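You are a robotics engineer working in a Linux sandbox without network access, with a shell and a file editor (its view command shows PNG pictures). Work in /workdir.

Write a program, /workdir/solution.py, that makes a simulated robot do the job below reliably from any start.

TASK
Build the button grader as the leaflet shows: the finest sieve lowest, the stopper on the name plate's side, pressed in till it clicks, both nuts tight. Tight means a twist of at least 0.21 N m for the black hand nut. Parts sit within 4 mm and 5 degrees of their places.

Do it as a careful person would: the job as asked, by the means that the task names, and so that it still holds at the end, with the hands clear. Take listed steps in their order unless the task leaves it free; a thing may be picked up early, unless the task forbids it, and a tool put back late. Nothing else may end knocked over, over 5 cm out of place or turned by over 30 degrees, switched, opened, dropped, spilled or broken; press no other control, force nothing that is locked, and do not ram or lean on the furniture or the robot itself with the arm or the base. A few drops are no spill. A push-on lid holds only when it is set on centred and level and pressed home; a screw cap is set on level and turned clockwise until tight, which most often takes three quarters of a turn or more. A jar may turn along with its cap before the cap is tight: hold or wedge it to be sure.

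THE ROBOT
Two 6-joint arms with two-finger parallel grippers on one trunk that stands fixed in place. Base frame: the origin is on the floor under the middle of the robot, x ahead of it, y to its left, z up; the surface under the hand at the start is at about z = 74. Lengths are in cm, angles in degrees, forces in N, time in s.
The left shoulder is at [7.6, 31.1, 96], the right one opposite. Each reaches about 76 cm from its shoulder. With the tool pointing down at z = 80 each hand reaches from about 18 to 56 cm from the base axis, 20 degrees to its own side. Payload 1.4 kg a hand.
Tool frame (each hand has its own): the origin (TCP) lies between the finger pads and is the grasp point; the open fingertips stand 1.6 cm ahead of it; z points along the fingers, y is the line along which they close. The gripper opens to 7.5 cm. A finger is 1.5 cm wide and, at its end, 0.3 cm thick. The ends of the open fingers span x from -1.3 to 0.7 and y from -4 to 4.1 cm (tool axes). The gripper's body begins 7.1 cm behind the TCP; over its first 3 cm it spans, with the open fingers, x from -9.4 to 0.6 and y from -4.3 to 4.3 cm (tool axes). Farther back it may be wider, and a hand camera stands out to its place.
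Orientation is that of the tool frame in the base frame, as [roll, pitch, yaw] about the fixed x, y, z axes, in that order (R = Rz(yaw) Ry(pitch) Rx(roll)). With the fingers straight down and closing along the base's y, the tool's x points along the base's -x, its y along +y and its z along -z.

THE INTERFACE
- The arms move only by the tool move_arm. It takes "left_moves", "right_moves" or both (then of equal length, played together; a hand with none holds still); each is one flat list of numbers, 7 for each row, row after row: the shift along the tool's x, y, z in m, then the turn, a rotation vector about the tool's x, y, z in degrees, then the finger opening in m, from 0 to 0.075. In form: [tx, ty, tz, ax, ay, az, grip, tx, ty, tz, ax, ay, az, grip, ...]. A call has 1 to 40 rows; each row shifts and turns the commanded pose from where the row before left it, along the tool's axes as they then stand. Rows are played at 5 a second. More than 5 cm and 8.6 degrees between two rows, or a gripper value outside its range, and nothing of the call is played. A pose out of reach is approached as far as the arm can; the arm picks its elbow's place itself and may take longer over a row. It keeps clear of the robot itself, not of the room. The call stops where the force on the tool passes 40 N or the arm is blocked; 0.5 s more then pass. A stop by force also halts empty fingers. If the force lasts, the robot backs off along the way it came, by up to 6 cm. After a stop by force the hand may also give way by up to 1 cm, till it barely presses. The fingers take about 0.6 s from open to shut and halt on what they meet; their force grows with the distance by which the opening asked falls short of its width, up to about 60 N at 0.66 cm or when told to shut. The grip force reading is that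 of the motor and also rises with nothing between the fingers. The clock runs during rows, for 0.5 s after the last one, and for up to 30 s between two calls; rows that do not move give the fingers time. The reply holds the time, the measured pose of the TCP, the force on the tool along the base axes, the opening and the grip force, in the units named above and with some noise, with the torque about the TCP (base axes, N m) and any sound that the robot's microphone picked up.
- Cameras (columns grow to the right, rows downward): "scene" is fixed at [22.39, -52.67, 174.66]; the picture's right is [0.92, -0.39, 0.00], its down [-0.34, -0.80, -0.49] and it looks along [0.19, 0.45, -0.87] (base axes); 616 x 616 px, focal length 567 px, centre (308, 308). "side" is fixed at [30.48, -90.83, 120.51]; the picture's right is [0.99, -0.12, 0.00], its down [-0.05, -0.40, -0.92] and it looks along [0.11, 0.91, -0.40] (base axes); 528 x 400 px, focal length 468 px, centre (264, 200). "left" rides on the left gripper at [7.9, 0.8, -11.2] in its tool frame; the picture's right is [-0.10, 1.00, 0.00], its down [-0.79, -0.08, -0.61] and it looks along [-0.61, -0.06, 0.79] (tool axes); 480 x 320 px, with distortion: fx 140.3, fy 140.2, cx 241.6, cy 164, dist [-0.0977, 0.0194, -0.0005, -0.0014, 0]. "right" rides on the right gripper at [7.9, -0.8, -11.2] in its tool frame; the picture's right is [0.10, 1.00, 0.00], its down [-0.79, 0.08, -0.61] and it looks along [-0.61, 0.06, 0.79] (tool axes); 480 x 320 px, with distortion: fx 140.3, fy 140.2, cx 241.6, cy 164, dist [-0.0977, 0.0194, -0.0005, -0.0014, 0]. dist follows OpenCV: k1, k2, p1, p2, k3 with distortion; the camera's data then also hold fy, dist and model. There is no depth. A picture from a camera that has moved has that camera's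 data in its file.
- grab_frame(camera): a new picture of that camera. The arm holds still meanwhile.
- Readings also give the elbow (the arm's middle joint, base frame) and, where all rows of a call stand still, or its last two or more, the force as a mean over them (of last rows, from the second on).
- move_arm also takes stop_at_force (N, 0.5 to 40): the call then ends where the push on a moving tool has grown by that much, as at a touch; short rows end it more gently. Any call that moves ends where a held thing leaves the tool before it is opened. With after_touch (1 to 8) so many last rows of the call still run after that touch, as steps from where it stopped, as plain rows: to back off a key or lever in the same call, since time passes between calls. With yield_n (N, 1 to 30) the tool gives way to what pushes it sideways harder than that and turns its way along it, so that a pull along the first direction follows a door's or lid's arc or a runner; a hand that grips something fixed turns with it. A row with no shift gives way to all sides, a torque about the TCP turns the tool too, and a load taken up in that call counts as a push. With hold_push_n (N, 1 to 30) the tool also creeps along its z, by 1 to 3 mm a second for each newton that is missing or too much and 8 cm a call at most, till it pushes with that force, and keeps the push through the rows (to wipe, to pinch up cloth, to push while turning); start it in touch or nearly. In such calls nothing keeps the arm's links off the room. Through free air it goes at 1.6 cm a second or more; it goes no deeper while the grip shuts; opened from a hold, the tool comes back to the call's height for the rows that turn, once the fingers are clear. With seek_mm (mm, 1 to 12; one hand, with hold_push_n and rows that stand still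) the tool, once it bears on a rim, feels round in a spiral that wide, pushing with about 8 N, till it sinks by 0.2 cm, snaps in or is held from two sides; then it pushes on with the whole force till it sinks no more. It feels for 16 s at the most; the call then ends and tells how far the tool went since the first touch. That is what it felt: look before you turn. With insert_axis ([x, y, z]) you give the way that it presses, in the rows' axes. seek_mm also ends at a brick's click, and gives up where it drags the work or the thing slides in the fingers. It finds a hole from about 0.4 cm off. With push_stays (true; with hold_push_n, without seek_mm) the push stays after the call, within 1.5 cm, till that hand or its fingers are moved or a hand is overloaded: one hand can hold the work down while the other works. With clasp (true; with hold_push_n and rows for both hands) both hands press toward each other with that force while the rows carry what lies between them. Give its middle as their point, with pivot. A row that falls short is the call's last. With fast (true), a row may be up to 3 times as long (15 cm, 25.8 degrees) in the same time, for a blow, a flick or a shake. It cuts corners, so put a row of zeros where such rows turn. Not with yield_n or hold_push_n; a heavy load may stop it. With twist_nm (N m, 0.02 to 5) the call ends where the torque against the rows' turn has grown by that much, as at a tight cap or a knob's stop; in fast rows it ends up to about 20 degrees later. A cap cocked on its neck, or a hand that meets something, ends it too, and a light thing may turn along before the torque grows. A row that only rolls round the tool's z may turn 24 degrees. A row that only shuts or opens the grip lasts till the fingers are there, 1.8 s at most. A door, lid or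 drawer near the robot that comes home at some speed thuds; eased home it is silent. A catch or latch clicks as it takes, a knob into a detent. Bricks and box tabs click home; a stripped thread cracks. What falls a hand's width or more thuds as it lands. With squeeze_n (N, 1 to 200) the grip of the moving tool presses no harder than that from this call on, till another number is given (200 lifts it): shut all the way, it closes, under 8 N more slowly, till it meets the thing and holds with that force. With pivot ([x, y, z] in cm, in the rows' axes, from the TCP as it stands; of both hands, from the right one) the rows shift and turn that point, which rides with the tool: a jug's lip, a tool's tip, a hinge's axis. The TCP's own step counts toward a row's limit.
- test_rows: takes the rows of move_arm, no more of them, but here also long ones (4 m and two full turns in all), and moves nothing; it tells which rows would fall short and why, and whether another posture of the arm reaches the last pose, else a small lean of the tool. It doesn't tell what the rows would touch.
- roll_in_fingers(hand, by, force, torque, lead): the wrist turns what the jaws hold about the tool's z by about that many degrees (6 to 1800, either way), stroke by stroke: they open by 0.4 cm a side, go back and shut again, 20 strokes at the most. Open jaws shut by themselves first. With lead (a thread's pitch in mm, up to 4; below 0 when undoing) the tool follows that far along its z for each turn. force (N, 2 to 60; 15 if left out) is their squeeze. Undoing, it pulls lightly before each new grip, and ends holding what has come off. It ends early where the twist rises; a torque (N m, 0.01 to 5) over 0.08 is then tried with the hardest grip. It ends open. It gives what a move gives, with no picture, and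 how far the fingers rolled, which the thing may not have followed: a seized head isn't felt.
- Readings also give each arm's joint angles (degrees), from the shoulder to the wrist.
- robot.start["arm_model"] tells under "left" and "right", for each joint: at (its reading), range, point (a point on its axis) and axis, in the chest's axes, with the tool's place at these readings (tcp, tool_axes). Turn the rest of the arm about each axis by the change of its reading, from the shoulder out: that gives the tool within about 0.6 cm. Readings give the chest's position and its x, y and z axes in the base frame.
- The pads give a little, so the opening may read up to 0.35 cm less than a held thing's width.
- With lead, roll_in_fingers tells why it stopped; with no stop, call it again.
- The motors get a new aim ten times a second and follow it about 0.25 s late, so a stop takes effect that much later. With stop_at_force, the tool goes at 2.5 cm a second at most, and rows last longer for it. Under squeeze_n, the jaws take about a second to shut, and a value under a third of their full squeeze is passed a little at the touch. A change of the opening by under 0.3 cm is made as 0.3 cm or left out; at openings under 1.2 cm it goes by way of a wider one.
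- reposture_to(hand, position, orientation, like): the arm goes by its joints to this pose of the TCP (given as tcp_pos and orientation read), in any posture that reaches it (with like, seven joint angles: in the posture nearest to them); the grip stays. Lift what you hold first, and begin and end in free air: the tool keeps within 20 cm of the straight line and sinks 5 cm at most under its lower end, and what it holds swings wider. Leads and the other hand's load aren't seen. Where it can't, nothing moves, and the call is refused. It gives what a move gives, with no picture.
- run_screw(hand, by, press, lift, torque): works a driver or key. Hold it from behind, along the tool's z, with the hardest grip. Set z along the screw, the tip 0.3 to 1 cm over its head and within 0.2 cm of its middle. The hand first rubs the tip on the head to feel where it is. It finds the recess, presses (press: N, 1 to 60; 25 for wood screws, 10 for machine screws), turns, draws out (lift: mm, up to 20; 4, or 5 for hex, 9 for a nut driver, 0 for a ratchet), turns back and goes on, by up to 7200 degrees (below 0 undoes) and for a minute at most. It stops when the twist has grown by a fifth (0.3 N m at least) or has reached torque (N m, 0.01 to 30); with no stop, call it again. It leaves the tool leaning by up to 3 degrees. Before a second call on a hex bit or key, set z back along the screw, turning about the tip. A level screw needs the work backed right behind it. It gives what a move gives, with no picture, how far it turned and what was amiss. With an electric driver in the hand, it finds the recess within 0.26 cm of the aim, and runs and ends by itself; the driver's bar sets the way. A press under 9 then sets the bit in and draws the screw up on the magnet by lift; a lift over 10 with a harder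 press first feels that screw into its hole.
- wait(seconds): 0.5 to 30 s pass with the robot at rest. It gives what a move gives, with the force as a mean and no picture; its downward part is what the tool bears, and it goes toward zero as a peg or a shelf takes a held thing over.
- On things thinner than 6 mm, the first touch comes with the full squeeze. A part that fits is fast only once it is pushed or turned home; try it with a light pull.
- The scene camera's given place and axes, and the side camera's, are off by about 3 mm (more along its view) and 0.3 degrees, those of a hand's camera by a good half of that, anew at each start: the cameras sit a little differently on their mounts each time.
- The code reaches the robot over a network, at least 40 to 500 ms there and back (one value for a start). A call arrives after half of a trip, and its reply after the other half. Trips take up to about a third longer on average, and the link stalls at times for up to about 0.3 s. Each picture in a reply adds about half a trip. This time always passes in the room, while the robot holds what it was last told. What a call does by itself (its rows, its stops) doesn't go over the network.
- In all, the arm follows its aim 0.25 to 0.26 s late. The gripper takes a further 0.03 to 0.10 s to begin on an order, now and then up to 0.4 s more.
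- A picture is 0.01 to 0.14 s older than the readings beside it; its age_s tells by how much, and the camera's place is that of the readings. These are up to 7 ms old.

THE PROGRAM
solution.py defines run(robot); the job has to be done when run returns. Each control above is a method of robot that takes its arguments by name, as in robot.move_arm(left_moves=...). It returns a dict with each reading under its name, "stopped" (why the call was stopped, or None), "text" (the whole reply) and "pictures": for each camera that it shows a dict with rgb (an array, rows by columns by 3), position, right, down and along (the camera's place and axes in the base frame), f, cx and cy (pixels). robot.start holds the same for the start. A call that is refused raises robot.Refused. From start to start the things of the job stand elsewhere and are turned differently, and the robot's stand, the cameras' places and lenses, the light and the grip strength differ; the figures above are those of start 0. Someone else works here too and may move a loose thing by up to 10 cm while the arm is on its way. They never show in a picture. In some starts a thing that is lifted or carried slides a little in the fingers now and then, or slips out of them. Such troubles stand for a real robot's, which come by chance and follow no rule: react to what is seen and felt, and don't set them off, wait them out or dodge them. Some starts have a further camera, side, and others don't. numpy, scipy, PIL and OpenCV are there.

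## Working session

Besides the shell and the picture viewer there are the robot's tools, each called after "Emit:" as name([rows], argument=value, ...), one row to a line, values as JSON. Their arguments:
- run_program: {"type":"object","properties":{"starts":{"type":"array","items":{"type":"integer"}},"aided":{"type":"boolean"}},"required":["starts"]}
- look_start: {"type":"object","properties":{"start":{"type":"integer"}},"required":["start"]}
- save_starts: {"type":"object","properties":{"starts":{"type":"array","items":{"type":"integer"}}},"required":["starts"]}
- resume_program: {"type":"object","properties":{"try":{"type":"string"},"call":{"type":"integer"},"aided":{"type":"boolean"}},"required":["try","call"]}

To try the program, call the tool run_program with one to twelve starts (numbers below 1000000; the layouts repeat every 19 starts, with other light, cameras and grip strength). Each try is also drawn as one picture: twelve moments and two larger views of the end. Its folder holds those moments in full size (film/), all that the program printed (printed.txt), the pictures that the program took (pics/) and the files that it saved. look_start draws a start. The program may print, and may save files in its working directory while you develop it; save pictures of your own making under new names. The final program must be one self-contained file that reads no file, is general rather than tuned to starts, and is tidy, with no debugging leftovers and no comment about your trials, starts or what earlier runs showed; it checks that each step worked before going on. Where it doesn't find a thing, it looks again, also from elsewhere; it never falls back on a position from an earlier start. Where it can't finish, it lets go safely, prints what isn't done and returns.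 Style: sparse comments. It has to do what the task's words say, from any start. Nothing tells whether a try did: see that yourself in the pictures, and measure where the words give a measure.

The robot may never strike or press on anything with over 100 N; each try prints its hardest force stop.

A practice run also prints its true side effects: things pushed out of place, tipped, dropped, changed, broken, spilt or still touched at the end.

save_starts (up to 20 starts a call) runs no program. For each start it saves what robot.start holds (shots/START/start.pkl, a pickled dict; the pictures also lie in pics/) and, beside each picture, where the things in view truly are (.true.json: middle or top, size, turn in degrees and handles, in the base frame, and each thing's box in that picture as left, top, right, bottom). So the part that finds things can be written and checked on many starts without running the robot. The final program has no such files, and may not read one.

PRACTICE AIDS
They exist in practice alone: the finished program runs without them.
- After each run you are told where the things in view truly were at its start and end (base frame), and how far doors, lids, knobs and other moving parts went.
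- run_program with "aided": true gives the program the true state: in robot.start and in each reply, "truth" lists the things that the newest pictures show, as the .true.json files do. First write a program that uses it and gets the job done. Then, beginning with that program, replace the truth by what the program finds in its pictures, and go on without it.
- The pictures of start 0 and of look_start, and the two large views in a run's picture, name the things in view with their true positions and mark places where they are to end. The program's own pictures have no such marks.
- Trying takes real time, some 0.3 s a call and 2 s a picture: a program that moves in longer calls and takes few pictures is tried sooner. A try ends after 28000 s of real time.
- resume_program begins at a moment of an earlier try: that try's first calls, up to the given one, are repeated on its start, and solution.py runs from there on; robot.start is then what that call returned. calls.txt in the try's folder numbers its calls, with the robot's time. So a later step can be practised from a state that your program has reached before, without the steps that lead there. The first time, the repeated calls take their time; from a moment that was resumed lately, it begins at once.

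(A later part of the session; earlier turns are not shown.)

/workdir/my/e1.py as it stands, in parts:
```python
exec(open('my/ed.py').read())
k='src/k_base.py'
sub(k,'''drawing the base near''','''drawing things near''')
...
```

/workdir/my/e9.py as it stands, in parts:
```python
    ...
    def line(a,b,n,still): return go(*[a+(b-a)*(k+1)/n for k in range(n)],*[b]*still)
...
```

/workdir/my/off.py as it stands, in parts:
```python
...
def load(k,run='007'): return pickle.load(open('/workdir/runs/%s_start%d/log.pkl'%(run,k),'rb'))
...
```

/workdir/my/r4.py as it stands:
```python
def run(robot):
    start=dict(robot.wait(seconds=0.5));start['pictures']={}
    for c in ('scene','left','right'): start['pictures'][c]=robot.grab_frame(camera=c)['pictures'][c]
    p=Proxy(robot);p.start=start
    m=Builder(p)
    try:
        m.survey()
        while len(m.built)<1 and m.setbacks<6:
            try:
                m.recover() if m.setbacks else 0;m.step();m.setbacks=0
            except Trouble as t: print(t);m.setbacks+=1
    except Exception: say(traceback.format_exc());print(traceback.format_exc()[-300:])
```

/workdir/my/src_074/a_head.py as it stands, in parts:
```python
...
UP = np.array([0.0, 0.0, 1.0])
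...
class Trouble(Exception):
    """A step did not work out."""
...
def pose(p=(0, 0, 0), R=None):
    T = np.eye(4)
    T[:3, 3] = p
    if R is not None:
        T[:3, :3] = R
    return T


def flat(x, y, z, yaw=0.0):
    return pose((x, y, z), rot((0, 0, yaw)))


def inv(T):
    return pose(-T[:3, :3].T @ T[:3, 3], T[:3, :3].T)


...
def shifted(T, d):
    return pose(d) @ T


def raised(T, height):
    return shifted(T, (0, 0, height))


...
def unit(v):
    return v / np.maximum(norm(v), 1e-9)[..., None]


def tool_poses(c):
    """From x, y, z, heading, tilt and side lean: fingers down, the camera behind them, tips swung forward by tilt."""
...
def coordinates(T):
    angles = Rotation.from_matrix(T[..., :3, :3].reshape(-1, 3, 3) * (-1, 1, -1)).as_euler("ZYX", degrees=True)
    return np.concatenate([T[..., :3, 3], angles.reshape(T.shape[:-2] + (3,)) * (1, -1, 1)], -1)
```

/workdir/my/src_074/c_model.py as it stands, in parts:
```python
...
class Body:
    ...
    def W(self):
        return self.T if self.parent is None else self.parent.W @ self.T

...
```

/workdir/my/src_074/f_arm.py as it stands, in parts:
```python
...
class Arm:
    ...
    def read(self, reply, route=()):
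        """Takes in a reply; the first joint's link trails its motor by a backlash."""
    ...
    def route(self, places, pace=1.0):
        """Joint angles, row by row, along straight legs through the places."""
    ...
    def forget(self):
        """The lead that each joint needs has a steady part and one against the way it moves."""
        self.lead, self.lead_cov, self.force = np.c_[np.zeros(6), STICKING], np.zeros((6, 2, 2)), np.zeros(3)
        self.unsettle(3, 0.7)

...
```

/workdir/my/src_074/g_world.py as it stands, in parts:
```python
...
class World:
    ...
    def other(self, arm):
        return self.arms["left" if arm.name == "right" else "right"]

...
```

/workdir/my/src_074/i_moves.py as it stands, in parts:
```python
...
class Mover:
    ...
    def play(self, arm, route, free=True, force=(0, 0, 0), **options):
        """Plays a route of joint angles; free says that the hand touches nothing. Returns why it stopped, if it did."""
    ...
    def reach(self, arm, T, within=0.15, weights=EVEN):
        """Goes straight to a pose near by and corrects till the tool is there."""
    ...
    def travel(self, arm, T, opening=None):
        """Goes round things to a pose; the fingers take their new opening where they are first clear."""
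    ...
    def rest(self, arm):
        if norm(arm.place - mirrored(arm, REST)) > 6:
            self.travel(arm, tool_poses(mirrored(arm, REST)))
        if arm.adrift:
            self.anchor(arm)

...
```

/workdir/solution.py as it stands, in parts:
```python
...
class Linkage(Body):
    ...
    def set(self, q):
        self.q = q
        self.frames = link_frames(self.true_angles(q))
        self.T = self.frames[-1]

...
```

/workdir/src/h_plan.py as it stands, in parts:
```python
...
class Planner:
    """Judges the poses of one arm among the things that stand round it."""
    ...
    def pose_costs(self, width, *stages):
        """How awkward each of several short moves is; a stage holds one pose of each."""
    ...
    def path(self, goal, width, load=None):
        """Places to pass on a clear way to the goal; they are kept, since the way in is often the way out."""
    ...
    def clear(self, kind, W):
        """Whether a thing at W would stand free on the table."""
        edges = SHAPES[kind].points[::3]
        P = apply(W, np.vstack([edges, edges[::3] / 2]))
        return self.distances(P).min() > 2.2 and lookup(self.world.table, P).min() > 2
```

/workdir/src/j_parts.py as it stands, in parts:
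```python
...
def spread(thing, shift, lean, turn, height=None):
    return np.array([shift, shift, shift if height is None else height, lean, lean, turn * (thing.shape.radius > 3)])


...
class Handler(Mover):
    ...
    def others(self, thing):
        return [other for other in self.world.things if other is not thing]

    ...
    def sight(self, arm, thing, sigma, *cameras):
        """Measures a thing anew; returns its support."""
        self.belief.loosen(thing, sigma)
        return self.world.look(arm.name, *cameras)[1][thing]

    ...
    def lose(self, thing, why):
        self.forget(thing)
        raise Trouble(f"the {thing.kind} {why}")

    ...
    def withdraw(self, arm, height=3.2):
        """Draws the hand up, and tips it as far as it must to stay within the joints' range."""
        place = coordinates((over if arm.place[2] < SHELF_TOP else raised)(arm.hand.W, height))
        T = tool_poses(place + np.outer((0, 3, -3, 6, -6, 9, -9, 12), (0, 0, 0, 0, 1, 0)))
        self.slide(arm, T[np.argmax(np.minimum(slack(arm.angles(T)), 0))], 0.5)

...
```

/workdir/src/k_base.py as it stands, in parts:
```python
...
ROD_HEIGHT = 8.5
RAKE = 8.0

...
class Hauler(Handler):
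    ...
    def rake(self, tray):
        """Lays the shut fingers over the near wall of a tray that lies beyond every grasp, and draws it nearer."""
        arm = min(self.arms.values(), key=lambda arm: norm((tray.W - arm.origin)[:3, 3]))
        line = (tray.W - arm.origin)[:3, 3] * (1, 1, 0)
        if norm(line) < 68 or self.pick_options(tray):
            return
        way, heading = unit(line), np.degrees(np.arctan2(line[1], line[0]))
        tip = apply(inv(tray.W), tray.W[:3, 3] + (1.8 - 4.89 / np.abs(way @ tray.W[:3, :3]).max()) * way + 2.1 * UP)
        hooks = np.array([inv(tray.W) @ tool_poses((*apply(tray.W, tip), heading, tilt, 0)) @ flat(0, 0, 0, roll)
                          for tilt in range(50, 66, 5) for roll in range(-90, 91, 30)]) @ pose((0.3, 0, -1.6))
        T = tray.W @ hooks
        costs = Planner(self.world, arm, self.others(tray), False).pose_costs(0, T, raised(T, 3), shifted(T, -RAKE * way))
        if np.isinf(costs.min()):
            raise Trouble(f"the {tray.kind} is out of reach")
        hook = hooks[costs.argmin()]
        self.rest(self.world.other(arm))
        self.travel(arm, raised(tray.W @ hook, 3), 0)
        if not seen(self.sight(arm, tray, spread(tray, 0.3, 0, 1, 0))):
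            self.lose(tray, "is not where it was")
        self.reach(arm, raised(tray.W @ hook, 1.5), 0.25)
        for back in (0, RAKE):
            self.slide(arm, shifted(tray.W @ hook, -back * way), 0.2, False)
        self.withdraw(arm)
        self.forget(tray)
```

```bash
cd /workdir; python3 - <<'E'
import json,glob,numpy as np,collections
res=collections.defaultdict(list)
for s in range(19):
    seen={}
    for f in glob.glob(f'shots/{s}/pics/*.true.json'):
        for t in json.load(open(f))['things']:
            p=t.get('centre')
            if p: seen[(t['name'],tuple(np.round(p[:2])))]=p
    for (n,_),p in seen.items():
        r=min(np.hypot(p[0]-7.6,p[1]-31.1),np.hypot(p[0]-7.6,p[1]+31.1))
        res[n].append(round(r))
for n,v in res.items(): print(n,sorted(v)[::-1][:12])
E
sed -n 1,175p src/h_plan.py
```

```text
grader base [59, 57, 57, 52, 51, 51, 50, 50, 49, 48, 48, 47]
white catch pan [71, 68, 62, 61, 61, 59, 58, 58, 57, 55, 54, 54]
red sieve [61, 61, 59, 59, 59, 58, 57, 55, 54, 54, 52, 51]
yellow sieve [39, 37, 35, 35, 35, 32, 32, 31, 31, 30, 30, 27]
green sieve [66, 64, 63, 60, 59, 57, 56, 53, 50, 50, 48, 47]
blue sieve [48, 46, 43, 41, 41, 40, 40, 39, 38, 38, 38, 36]
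black sieve [44, 44, 41, 38, 36, 36, 36, 35, 35, 34, 34, 33]
wooden lid [61, 57, 54, 53, 53, 53, 53, 52, 52, 51, 50, 50]
cross bar [45, 44, 42, 39, 37, 36, 36, 34, 33, 33, 33, 31]
rubber buffer [62, 58, 58, 55, 55, 47, 44, 43, 43, 43, 42, 42]
orange stopper [64, 53, 45, 40, 38, 37, 36, 36, 36, 36, 33, 32]
black hand nut [66, 56, 54, 50, 47, 46, 46, 45, 42, 41, 40, 40]
leaflet [66]


# ---------------------------------------------------------------- planning

TRUNK = [(np.eye(4), (0, SHELF_EDGE, 43, 1.2, 79.3, SHELF_TOP + 0.8))] \
    + [(pose((0, y, 0)), (6, 0, 0, 6.5, 85, 104)) for y in (30, -30)]
# Width of the place where a thing is held, and the opening that goes round it.
WIDTHS = dict({kind: (0.8, 2.8) for kind in TRAYS}, lid=(2.1, 4.2), bar=(2.2, 4.2), buffer=(2.15, 4.0),
              nut=(2.9, 4.8), stopper=(2.95, 4.8))
Grasp = collections.namedtuple("Grasp", "T family opening width cost skew", defaults=[0])


def hold(x, y, tip, heading, tilt):
    """The tool pose whose pads meet the upright line at (x, y) and reach down to the height tip."""
    across = -0.3 + 0.016 * tilt
    drop = ((0.7 if tilt > 0 else -1.3) - across) * np.sin(np.radians(tilt))
    return tool_poses((x, y, tip + drop, heading, tilt, 0)) @ pose((-across, 0, -1.6))


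def askew(T, angle):
    return pose(T[:3, 3], rot(angle * UP) @ T[:3, :3]) if angle else T


def over(T, height):
    """Tool poses drawn up: straight, or along the fingers where these lean away from the camera."""
    T = T.copy()
    T[..., :3, 3] += height * np.where(T[..., 2:3, 0] > 0.1, T[..., :3, 2] / T[..., 2:3, 2], UP)
    return T


@functools.lru_cache(None)
def grasps(kind):
    """Ways to hold a thing; those of one family differ only by a turn that leaves the thing the same."""
    found, (width, opening) = [], WIDTHS[kind]
    for tilt in range(-30, 56, 5):
        cost = (max(abs(tilt - 12) - 8, 0) / 14) ** 2
        if kind in TRAYS:
            for way, s, quarter in itertools.product((1, -1), (-3, -1.5, 0, 1.5), range(4)):
                T = flat(0, 0, 0, 90 * quarter) @ hold(s, 5.29 * way, max(1.25, 0.07 * tilt - 1.9), 0, tilt)
                found.append(Grasp(T, (tilt, way, s), opening, width, cost + 0.1 * s * s))
        elif kind == "lid":
            for way, s in itertools.product((0, 180), (-1.5, 0, 1.5)):
                T = flat(0, 0, 0, way) @ hold(s, 0, 1.7, 0, tilt)
                found.append(Grasp(T, (tilt, way, s), opening, width, cost + 0.1 * s * s))
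            found += [Grasp(hold(0, 0, 1.7, way, tilt), (tilt, way), 7.5, 5.9, cost + 1) for way in (90, -90)]
        elif kind == "bar":
            for way, s in itertools.product((0, 180), (-4, -2, 0, 2)):
                T = flat(0, 0, 0, way) @ hold(s, 0, 0.15, 0, tilt)
                found.append(Grasp(T, (tilt, s), opening, width, cost + 0.08 * s * s))
        else:
            tip = dict(buffer=0.15, nut=0.4, stopper=1.05)[kind]
            found += [Grasp(hold(0, 0, tip, heading, tilt), tilt, opening, width, cost) for heading in range(0, 360, 10)]
    return found


def fallen_grasps(kind, lean):
    """Ways to hold a small part or the bar that lies tipped over."""
    (_, radius, top), W = SHAPES[kind].high, tipped_over(kind, lean)
    _, y, z = apply(W, (0, 0, top - 0.6))
    width, headings, shifts = (top, (0, 180), (-2, 0, 2)) if kind == "bar" else (2 * radius, (90, -90), (0,))
    tip = z if kind == "bar" else max(z - 0.7, 0.2)
    return [Grasp(inv(W) @ hold(s, y, tip, heading, tilt), tilt, width + 2, width, 0.1 * s * s)
            for s in shifts for heading in headings for tilt in range(-30, 56, 10)]


def load_points(kind, in_hand):
    shape = SHAPES[kind]
    return apply(in_hand, shape.points[shape.rank < 80 / len(shape.points)])


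def shortfall(value, need, want):
    return np.where(value < need, np.inf, np.clip((want - value) / (want - need), 0, 1) ** 2)


def slack(q):
    return np.minimum(q - LOWEST, HIGHEST - q).min(-1)


class Planner:
    """Judges the poses of one arm among the things that stand round it."""

    def __init__(self, world, arm, things=None, neighbour=True, push=0):
        self.world, self.arm, self.push = world, arm, push
        things = [thing for thing in world.things if thing.parent is not arm.hand] if things is None else things
        blocks = TRUNK + [(thing.W, block) for thing in things for block in BLOCKS[thing.kind]]
        if neighbour:
            other = world.other(arm)
            centres, radii = other.balls(other.linkage.q, other.width)
            chosen = (radii > 3) | (np.arange(len(radii)) % 3 == 0)
            blocks += [(pose(c), (0, 0, 0, r + 0.7, -r - 0.5, r + 0.5)) for c, r in zip(centres[chosen], radii[chosen])]
        self.frames = np.float32([inv(W @ pose((b[0], 0, (b[4] + b[5]) / 2))) for W, b in blocks])
        self.sizes = np.float32([(b[1], b[2], (b[5] - b[4]) / 2, b[3]) for _, b in blocks])

    def distances(self, P, chosen=slice(None)):
        frames, sizes = self.frames[chosen], self.sizes[chosen]
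        local = (np.float32(P) @ frames[:, :3, :3].reshape(-1, 3).T).reshape(len(P), -1, 3) + frames[:, :3, 3]
        x, y, z = np.moveaxis(np.abs(local) - sizes[:, :3], -1, 0)
        side = np.hypot(np.maximum(x, 0), np.maximum(y, 0)) + np.minimum(np.maximum(x, y), 0) - sizes[:, 3]
        return np.hypot(np.maximum(side, 0), np.maximum(z, 0)) + np.minimum(np.maximum(side, z), 0)

    def room(self, q, width, load=None, berth=0.0):
        """For each posture the least distance to things, to the table, and to what stands tall behind the work."""
        centres, radii = self.arm.balls(q, width, load)
        radii[:len(ARM_BALLS)] += berth
        near = self.distances(centres[:, ::7].reshape(-1, 3)).min(0) < 11
        near[0] = True
        gaps = self.distances(centres.reshape(-1, 3), near).min(1).reshape(len(q), -1) - radii
        floor = (centres[..., 2] - radii - TABLE)
        tall = np.maximum(lookup(self.world.tall, centres) - radii, floor - 28) if self.world.tall is not None else floor + 9
        return gaps.min(1), floor, tall.min(1)

    def pose_costs(self, width, *stages):
        """How awkward each of several short moves is; a stage holds one pose of each."""
        T = np.stack(stages, 1)
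        cost = np.full(len(T), np.inf)
        usable = np.flatnonzero(slack(self.arm.rough_angles(T)).min(1) > -6)
        q = self.arm.angles(T[usable])
        cost[usable] = 6 * shortfall(slack(q).min(1), 0, 14) + np.square(q[:, 0, 4:] / (55, 100)).sum(1)
        if self.push:
            cost[usable] += np.maximum(self.arm.give(q[:, 0], self.push) - 10, 0) ** 2 / 4
        eye, tip = T.mean(1)[:, :3] @ self.arm.camera.T[:, 3], T[:, 0, :3, 3]
        sight = eye[:, 0] + (tip - eye)[:, 0] * np.maximum(eye[:, 2] - SHELF_TOP, 0) / np.maximum((eye - tip)[:, 2], 0.1)
        cost += 6 * shortfall(np.where(tip[:, 2] < SHELF_TOP, sight, 99), SHELF_EDGE, SHELF_EDGE + 2)
        for failed in self.arm.failed:
            cost += 8 * np.exp(-norm((coordinates(T[:, 0]) - failed) / (4, 4, 4, 25, 15, 99)) ** 2)
        q, usable = q[np.isfinite(cost[usable])], np.flatnonzero(np.isfinite(cost))
        for k in range(0, len(usable), 60):
            gap, floor, tall = self.room(q[k:k + 60].reshape(-1, 6), width)
            floor = floor[:, :len(ARM_BALLS) + 7].min(1)
            awkward = 8 * shortfall(gap, 0.15, 1.3) + 8 * shortfall(floor, 0.3, 1.5) + 20 * shortfall(tall, -9, 2)
            cost[usable[k:k + 60]] += awkward.reshape(-1, len(stages)).max(1)
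        return cost

    def path(self, goal, width, load=None):
        """Places to pass on a clear way to the goal; they are kept, since the way in is often the way out."""
        for effort in range(4):
            places = self.search(goal, width, load, effort)
            if len(places):
                self.arm.trail = np.array([self.arm.place, *places])[::-1]
                return places
        self.arm.failed += [self.arm.place, goal]
        raise NoWay(f"no clear way for the {self.arm.name} hand")

    def search(self, goal, width, load, effort):
        """The shortest way through a random graph whose legs are checked when they are first wanted."""
        start, scale = self.arm.place, np.array([1, 1, 1, 5, 3, 2])

        def cost_of(places, need):
            q = self.arm.angles(tool_poses(places))
            gap, floor, tall = self.room(q, width, load, 1.0 - effort / 3)
            gap = np.minimum(gap, floor.min(1))
            return 6 * shortfall(gap, need, 3.0) + shortfall(slack(q), spare, 6) + 30 * shortfall(tall, -9, 3), gap

        def passing(places):
            least = np.min([0.3 * norm(places[:, :3] - end[:3]) + own for end, own in zip(ends, need)], 0)
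            return cost_of(places, np.minimum(least, 1.0 - 0.2 * effort))[0]

        def climb(place):
            """Short steps up and out of a tight place."""
            for _ in range(16):
                steps = place + random.normal(0, 0.8 * scale * (1, 1, 1, 1, 1, 0), (80, 6))
                place = steps[np.argmin(passing(steps) + passing((steps + place) / 2) - 3 * steps[:, 2])]
                yield place

        ends = np.array([goal, start])
        spare = min(0, slack(self.arm.linkage.q) - 1, max(slack(self.arm.angles(tool_poses(goal))) - 1, -3.5))
        need = np.minimum(cost_of(ends, -9)[1] - 0.15, 1.0)
        random = np.random.default_rng(effort)
        share = random.uniform(-0.1, 1.1, (260, 1)) + random.normal(0, 0.2, (260, 6))
        far = start + share * (goal - start) + random.normal((0, 0, 4, 0, 0, 0), (8, 8, 5, 15, 6, 0), (260, 6))
        near = [end + (-back * np.cos(np.radians(end[3] * turn)), -back * np.sin(np.radians(end[3] * turn)), up, 0, 0, 0)
                for end in ends for up in (0, 3, 7, 13) for back, turn in ((0, 0), (6, 0), (13, 0), (6, 1), (13, 1))]
        close = np.repeat(ends, 150 * effort, 0)
        close += random.normal((0, 0, 2, 0, 0, 0), (5, 5, 3, 12, 8, 0), close.shape) * random.uniform(0.3, 2, (len(close), 1))
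        scatter = np.vstack([near, random.permutation(np.vstack([far, close]))])
```

```bash
cd /workdir; python3 - <<'E'
import sys; sys.path.insert(0,'my')
from ed import *
s=open('src/k_base.py').read()
i=s.index("        way, heading = unit(line), np.degrees")
s=s[:i]+'''        way, heading = unit(line), np.degrees(np.arctan2(line[1], line[0]))
        tip = tray.W[:3, 3] + (1.8 - 4.89 / np.abs(way @ tray.W[:3, :3]).max()) * way + 2.1 * UP
        # The fingers sink and steepen as they come nearer, so that they keep their hold on the wall.
        T = np.array([[tool_poses((*tip - back * (way + 0.12 * UP), heading, tilt - 2 * back, 0)) @ flat(0, 0, 0, roll)
                       for tilt in range(50, 66, 5) for roll in range(-90, 91, 30)] for back in RAKE]) @ pose((0.3, 0, -1.6))
        costs = Planner(self.world, arm, self.others(tray), False).pose_costs(0, *T, raised(T[0], 3))
        if np.isinf(costs.min()):
            raise Trouble(f"the {tray.kind} is out of reach")
        stroke = inv(tray.W) @ T[:, costs.argmin()]
        self.rest(self.world.other(arm))
        self.travel(arm, raised(tray.W @ stroke[0], 3), 0)
        if not seen(self.sight(arm, tray, spread(tray, 0.3, 0, 1, 0))):
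            self.lose(tray, "is not where it was")
        self.reach(arm, raised(tray.W @ stroke[0], 1.5), 0.25)
        self.world.views.clear()
        self.play(arm, arm.route(coordinates(tray.W @ stroke), 0.2), False)
        self.withdraw(arm)
        tray.T = shifted(tray.W, -0.7 * RAKE[-1] * way)
        self.forget(tray)
'''
s=s.replace("RAKE = 8.0","RAKE = (0, 4, 8)")
open('src/k_base.py','w').write(s)
E
grep -n "def route" -A22 src/f_arm.py; cat mk.sh; grep -n -i "rake" -B1 -A6 my/dev*.py | head -40
```

```text
126:    def route(self, places, pace=1.0):
127-        """Joint angles, row by row, along straight legs through the places."""
128-        here, route = self.place, []
129-        for there in places:
130-            count = int(1.3 * norm((there - here) / STRIDE) / pace) + 1
131-            s = np.arange(1, count + 1) / count
132-            s -= 0.1 * np.sin(2 * np.pi * s) * (count > 3)
133-            route += list(self.angles(tool_poses(here + s[:, None] * (there - here))))
134-            here = there
135-        return route
136-
137-    def rows(self, route, force):
138-        """Rows (in cm) whose command leads each joint by as much as it sticks; a joint that is to stay is not led."""
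139-        rows = [[0] * 6 + [self.grip]] * (0 if self.grip == self.last_grip else 2)
140-        last, command, self.pushing, self.last_grip = self.linkage.q, self.command, np.zeros(6), self.grip
141-        for q in route:
142-            self.pushing = np.clip(self.pushing + (q - last) / 0.12, -1, 1)
143-            self.force += unit(force - self.force) * min(norm(force - self.force), 3.0)
144-            aim = q + self.lead[:, 0] + self.pushing * self.lead[:, 1] + self.lead_for(q, self.force)
145-            target, last = self.origin @ link_frames(np.clip(aim, LOWEST - 1.5, HIGHEST + 1.5))[-1], q
146-            step = untwist(inv(command) @ target)
147-            for left in range(int(max(norm(step[:3]) / 4.5, norm(step[3:]) / 8)) + 1, 0, -1):
148-                step = untwist(inv(command) @ target) / left
#!/bin/sh
cat src/*.py my/dev.py my/dev2.py "$@" > solution.py
my/dev2.py-72-World.judge=judge
my/dev2.py:73:wrapm(Hauler,'rake',lambda s,t:(save_state(s,'rake%d'%CALLS[0]),say('rake',xy(t.W))),lambda s,r,t:say('raked',s.arms['left'].place,s.arms['right'].place))
```

```bash
cd /workdir; ./mk.sh my/r4.py; python3 -c "import ast;ast.parse(open('solution.py').read())"
```

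```text
(no output)
```

Emit:
resume_program(try="074_start216", call=160, aided=true)

```text
start 216: the program ran to its end; ended at 616 s after 89 calls; force stops 0; side effects: none; picture: runs/077_start216/film.png
truly, at the start (base frame, cm): grader base middle [53.4, 6.1, 86.4], turned -95.0 degrees; white catch pan middle [74.3, 44.9, 75.5], turned -162.0 degrees; red sieve middle [45.9, -27.4, 75.5], turned -113.0 degrees; yellow sieve middle [42.8, 28.0, 75.5], turned -88.0 degrees; green sieve middle [71.6, -32.3, 75.5], turned 110.0 degrees; blue sieve middle [45.1, 47.7, 75.5], turned -3.0 degrees; black sieve middle [35.7, -8.0, 75.5], turned -30.0 degrees; wooden lid middle [58.7, 31.8, 75.5], turned -92.0 degrees; cross bar middle [31.7, 22.8, 74.6], turned -97.0 degrees; rubber buffer middle [43.4, -45.6, 74.5], turned 180.0 degrees; rubber buffer middle [64.2, -18.0, 74.5], turned 89.0 degrees; orange stopper middle [38.5, 13.2, 75.1], turned -122.0 degrees; black hand nut middle [33.4, 5.9, 74.8], turned 8.0 degrees; black hand nut middle [57.3, -32.1, 74.8], turned 16.0 degrees
truly, at the end (base frame, cm): grader base middle [43.2, 2.6, 86.4], turned -109.0 degrees; white catch pan middle [43.2, 2.5, 78.8], turned 161.0 degrees; red sieve middle [45.9, -27.4, 75.5], turned -113.0 degrees; yellow sieve middle [42.8, 28.0, 75.5], turned -88.0 degrees; green sieve middle [71.6, -32.3, 75.5], turned 110.0 degrees; blue sieve middle [45.1, 47.7, 75.5], turned -3.0 degrees; black sieve middle [46.4, 64.4, 75.5], turned 48.0 degrees; wooden lid middle [58.7, 31.8, 75.5], turned -92.0 degrees; cross bar middle [31.7, 22.8, 74.6], turned -97.0 degrees; rubber buffer middle [43.4, -45.6, 74.5], turned 180.0 degrees; rubber buffer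 middle [64.2, -18.0, 74.5], turned 89.0 degrees; orange stopper middle [34.1, -20.2, 75.1], turned -156.0 degrees; black hand nut middle [33.4, 5.9, 74.8], turned 8.0 degrees; black hand nut middle [57.3, -32.1, 74.8], turned 16.0 degrees; leaflet middle [81.1, 7.7, 87.3], turned -76.0 degrees
```

```bash
cd /workdir; ls runs | tail -3; cut -c1-200 runs/077_start216/log.txt | head -60; cat runs/077_start216/printed.txt
```

```text
075_start216
076_start216
077_start216
   7 #1 search ['bar', 'stopper', 'nut', 'buffer']
  42 #30 search []
  43 #30 STATE step0
  43 #30 == white
  43 #30 STATE rake30
  43 #30 rake [83.5 41.9 25.2]
  48 #32 TRAVEL calls 2 from [ 24.08  42.07 100.33   4.28   8.38  -0.09] 7.48 to 0
  49 #33   sight white [320. 182.] rel [-50.04  25.19  -0.02  -0.06   0.1  134.24] TRUE [-49.8   25.16   0.  ] -46.0 0  
  50 #34     reach 1 err [-0.1   0.01 -0.15] lead [ 0.23  0.64 -1.05 -0.6   0.05 -0.14] [0.39 0.69 0.85 0.39 0.33 0.45]
  54 #36 WITHDRAW 3.2 [-0.28 -0.08  2.03 -0.3  -0.3   0.65] slack 40.3
  54 #36 raked [ 72.3   39.87  79.9   79.87  23.45 -49.35] [ 23.86 -41.78  99.89  -5.2    7.97   0.13]
  58 #39 flat_fits white ['0.91/3.83', '0.43/2.80', '0.76/3.53', '0.58/2.74']
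  67 #39 free_fit white 0.9 [77.4 40.9 25.9] z 74.1 lean 0
  67 #39 search ['white']
  74 #41 flat_fits white ['1.04/4.08', '0.51/2.51', '0.56/2.17', '-0.25/0.36']
  86 #41 free_fit white 1.0 [77.5 41.  25.5] z 74.1 lean 0
  86 #41 search ['white']
  93 #43 flat_fits white ['1.20/4.40', '0.48/2.33', '0.69/3.22', '-0.25/0.36']
 104 #43 free_fit white 1.2 [ 77.6  41.1 -64.4] z 74.1 lean 0
 104 #43 search ['white']
 111 #46 flat_fits white ['1.07/4.13', '0.49/2.59', '0.49/2.58', '0.46/1.62']
 121 #46 free_fit white 1.0 [ 77.7  41.  -64.4] z 74.1 lean 0
 121 #46 search ['white']
 128 #48 flat_fits white ['1.07/4.13', '0.58/2.60', '0.64/2.60', '0.43/1.54']
 139 #48 free_fit white 1.0 [ 77.7  41.  -64.4] z 74.1 lean 0
 139 #48 search []
 140 #48 pulls [] [  43.4     2.73 -109.  ] [  43.4     2.73 -109.  ] [1.16 1.16]
 141 #48 detour white 12.3
 141 #48 pick white [ 77.7  41.  -64.4] left 12.3 (45, 1, -3)
 146 #50   sight white [299. 188.] rel [-47.43  19.92   0.09  -0.09   0.03  44.36] TRUE [-47.16  19.93   0.  ] -46.0 0  
 148 #56     reach 6 err [-0.13 -0.   -0.18] lead [ 0.19 -0.72 -0.59 -0.03  0.23 -0.02] [0.38 0.72 0.37 0.2  0.37 0.33]
 149 #57   sight white [276. 157.] rel [-47.45  19.83   0.09  -0.11   0.05  44.23] TRUE [-47.16  19.93   0.  ] -46.0 0  
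 151 #63     reach 6 err [0.1  0.02 0.27] lead [ 0.19 -0.39 -0.98  0.31  0.18  0.08] [0.38 0.79 0.25 0.45 0.39 0.36]
 152 #65   width 0.74
 153 #66   sight white [239. 129.] rel [-47.37  19.97   0.09  -0.26  -0.07  43.12] TRUE [-47.16  19.93   0.  ] -46.0 0  
 155 #68   sight white [235. 132.] rel [-47.51  19.9    3.91  -1.01  -0.83  43.57] TRUE [-47.19  19.71   3.7 ] -46.0 0 hand [-0.03  0.03 -0.37 -1.55 -0.44 -0.98]
 155 #68 nest
 164 #72   sight white [376. 285.] rel [ 0.45  0.59  5.75  0.66 -0.19  0.29] TRUE [0.53 0.61 5.7 ] -89.0 1 hand [ 0.    0.13 -0.39 -0.86  0.01 -0.38]
 165 #75     reach 3 err [ 0.07 -0.15  0.23] lead [ 0.19 -0.02  0.12 -0.85  0.34  0.48] [0.38 0.83 0.33 0.47 0.38 0.43]
 167 #77   sight white [370. 281.] rel [ 0.45  0.32  4.82  0.92 -2.14  0.23] TRUE [0.44 0.26 4.8 ] -90.0 2 hand [ 0.01  0.14 -0.39 -0.73  0.14 -0.16]
 172 #81   sight white [333. 276.] rel [0.05 0.06 3.39 0.27 0.01 0.06] TRUE [0.09 0.03 3.4 ] -90.0 1 hand [ 0.02  0.17 -0.42 -0.88  0.2  -0.08]
 172 #81 STATE cen81
 172 #81   stack true [  43.2    2.6 -109. ] est
 172 #81   stack true [  43.2    2.6 -109. ] est
 172 #81 nested
 172 #81 let_go
 175 #85   sight white [434. 366.] rel [ 0.08  0.07  3.32 -0.26 -0.24  0.02] TRUE [0.09 0.03 3.3 ] -90.0 0  
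```

```bash
cd /workdir; cat src/*.py > solution.py; awk 'length>130{print FILENAME": "FNR": "length}' solution.py; python3 -m pyflakes solution.py 2>&1 | head; python3 - <<'E'
import ast,re,collections
s=open('solution.py').read()
t=ast.parse(s)
names=set()
for n in ast.walk(t):
    if isinstance(n,(ast.FunctionDef,ast.ClassDef)): names.add(n.name)
for n in t.body:
    if isinstance(n,ast.Assign):
        for x in n.targets:
            for y in ast.walk(x):
                if isinstance(y,ast.Name): names.add(y.id)
print([n for n in names if len(re.findall(r'\b'+n+r'\b',s))<2])
print(re.findall(r'open\(|pickle|truth|\.save|imwrite|start ?\d+',s))
E
wc solution.py; md5sum solution.py; cp solution.py my/final_078.py; rm -rf my/src_078; cp -r src my/src_078
```

```text
python3.13: No module named pyflakes
[]
[]
  2385  14629 119423 solution.py
ef632b6d030ee5d41e7ed539aeb832ab  solution.py
```

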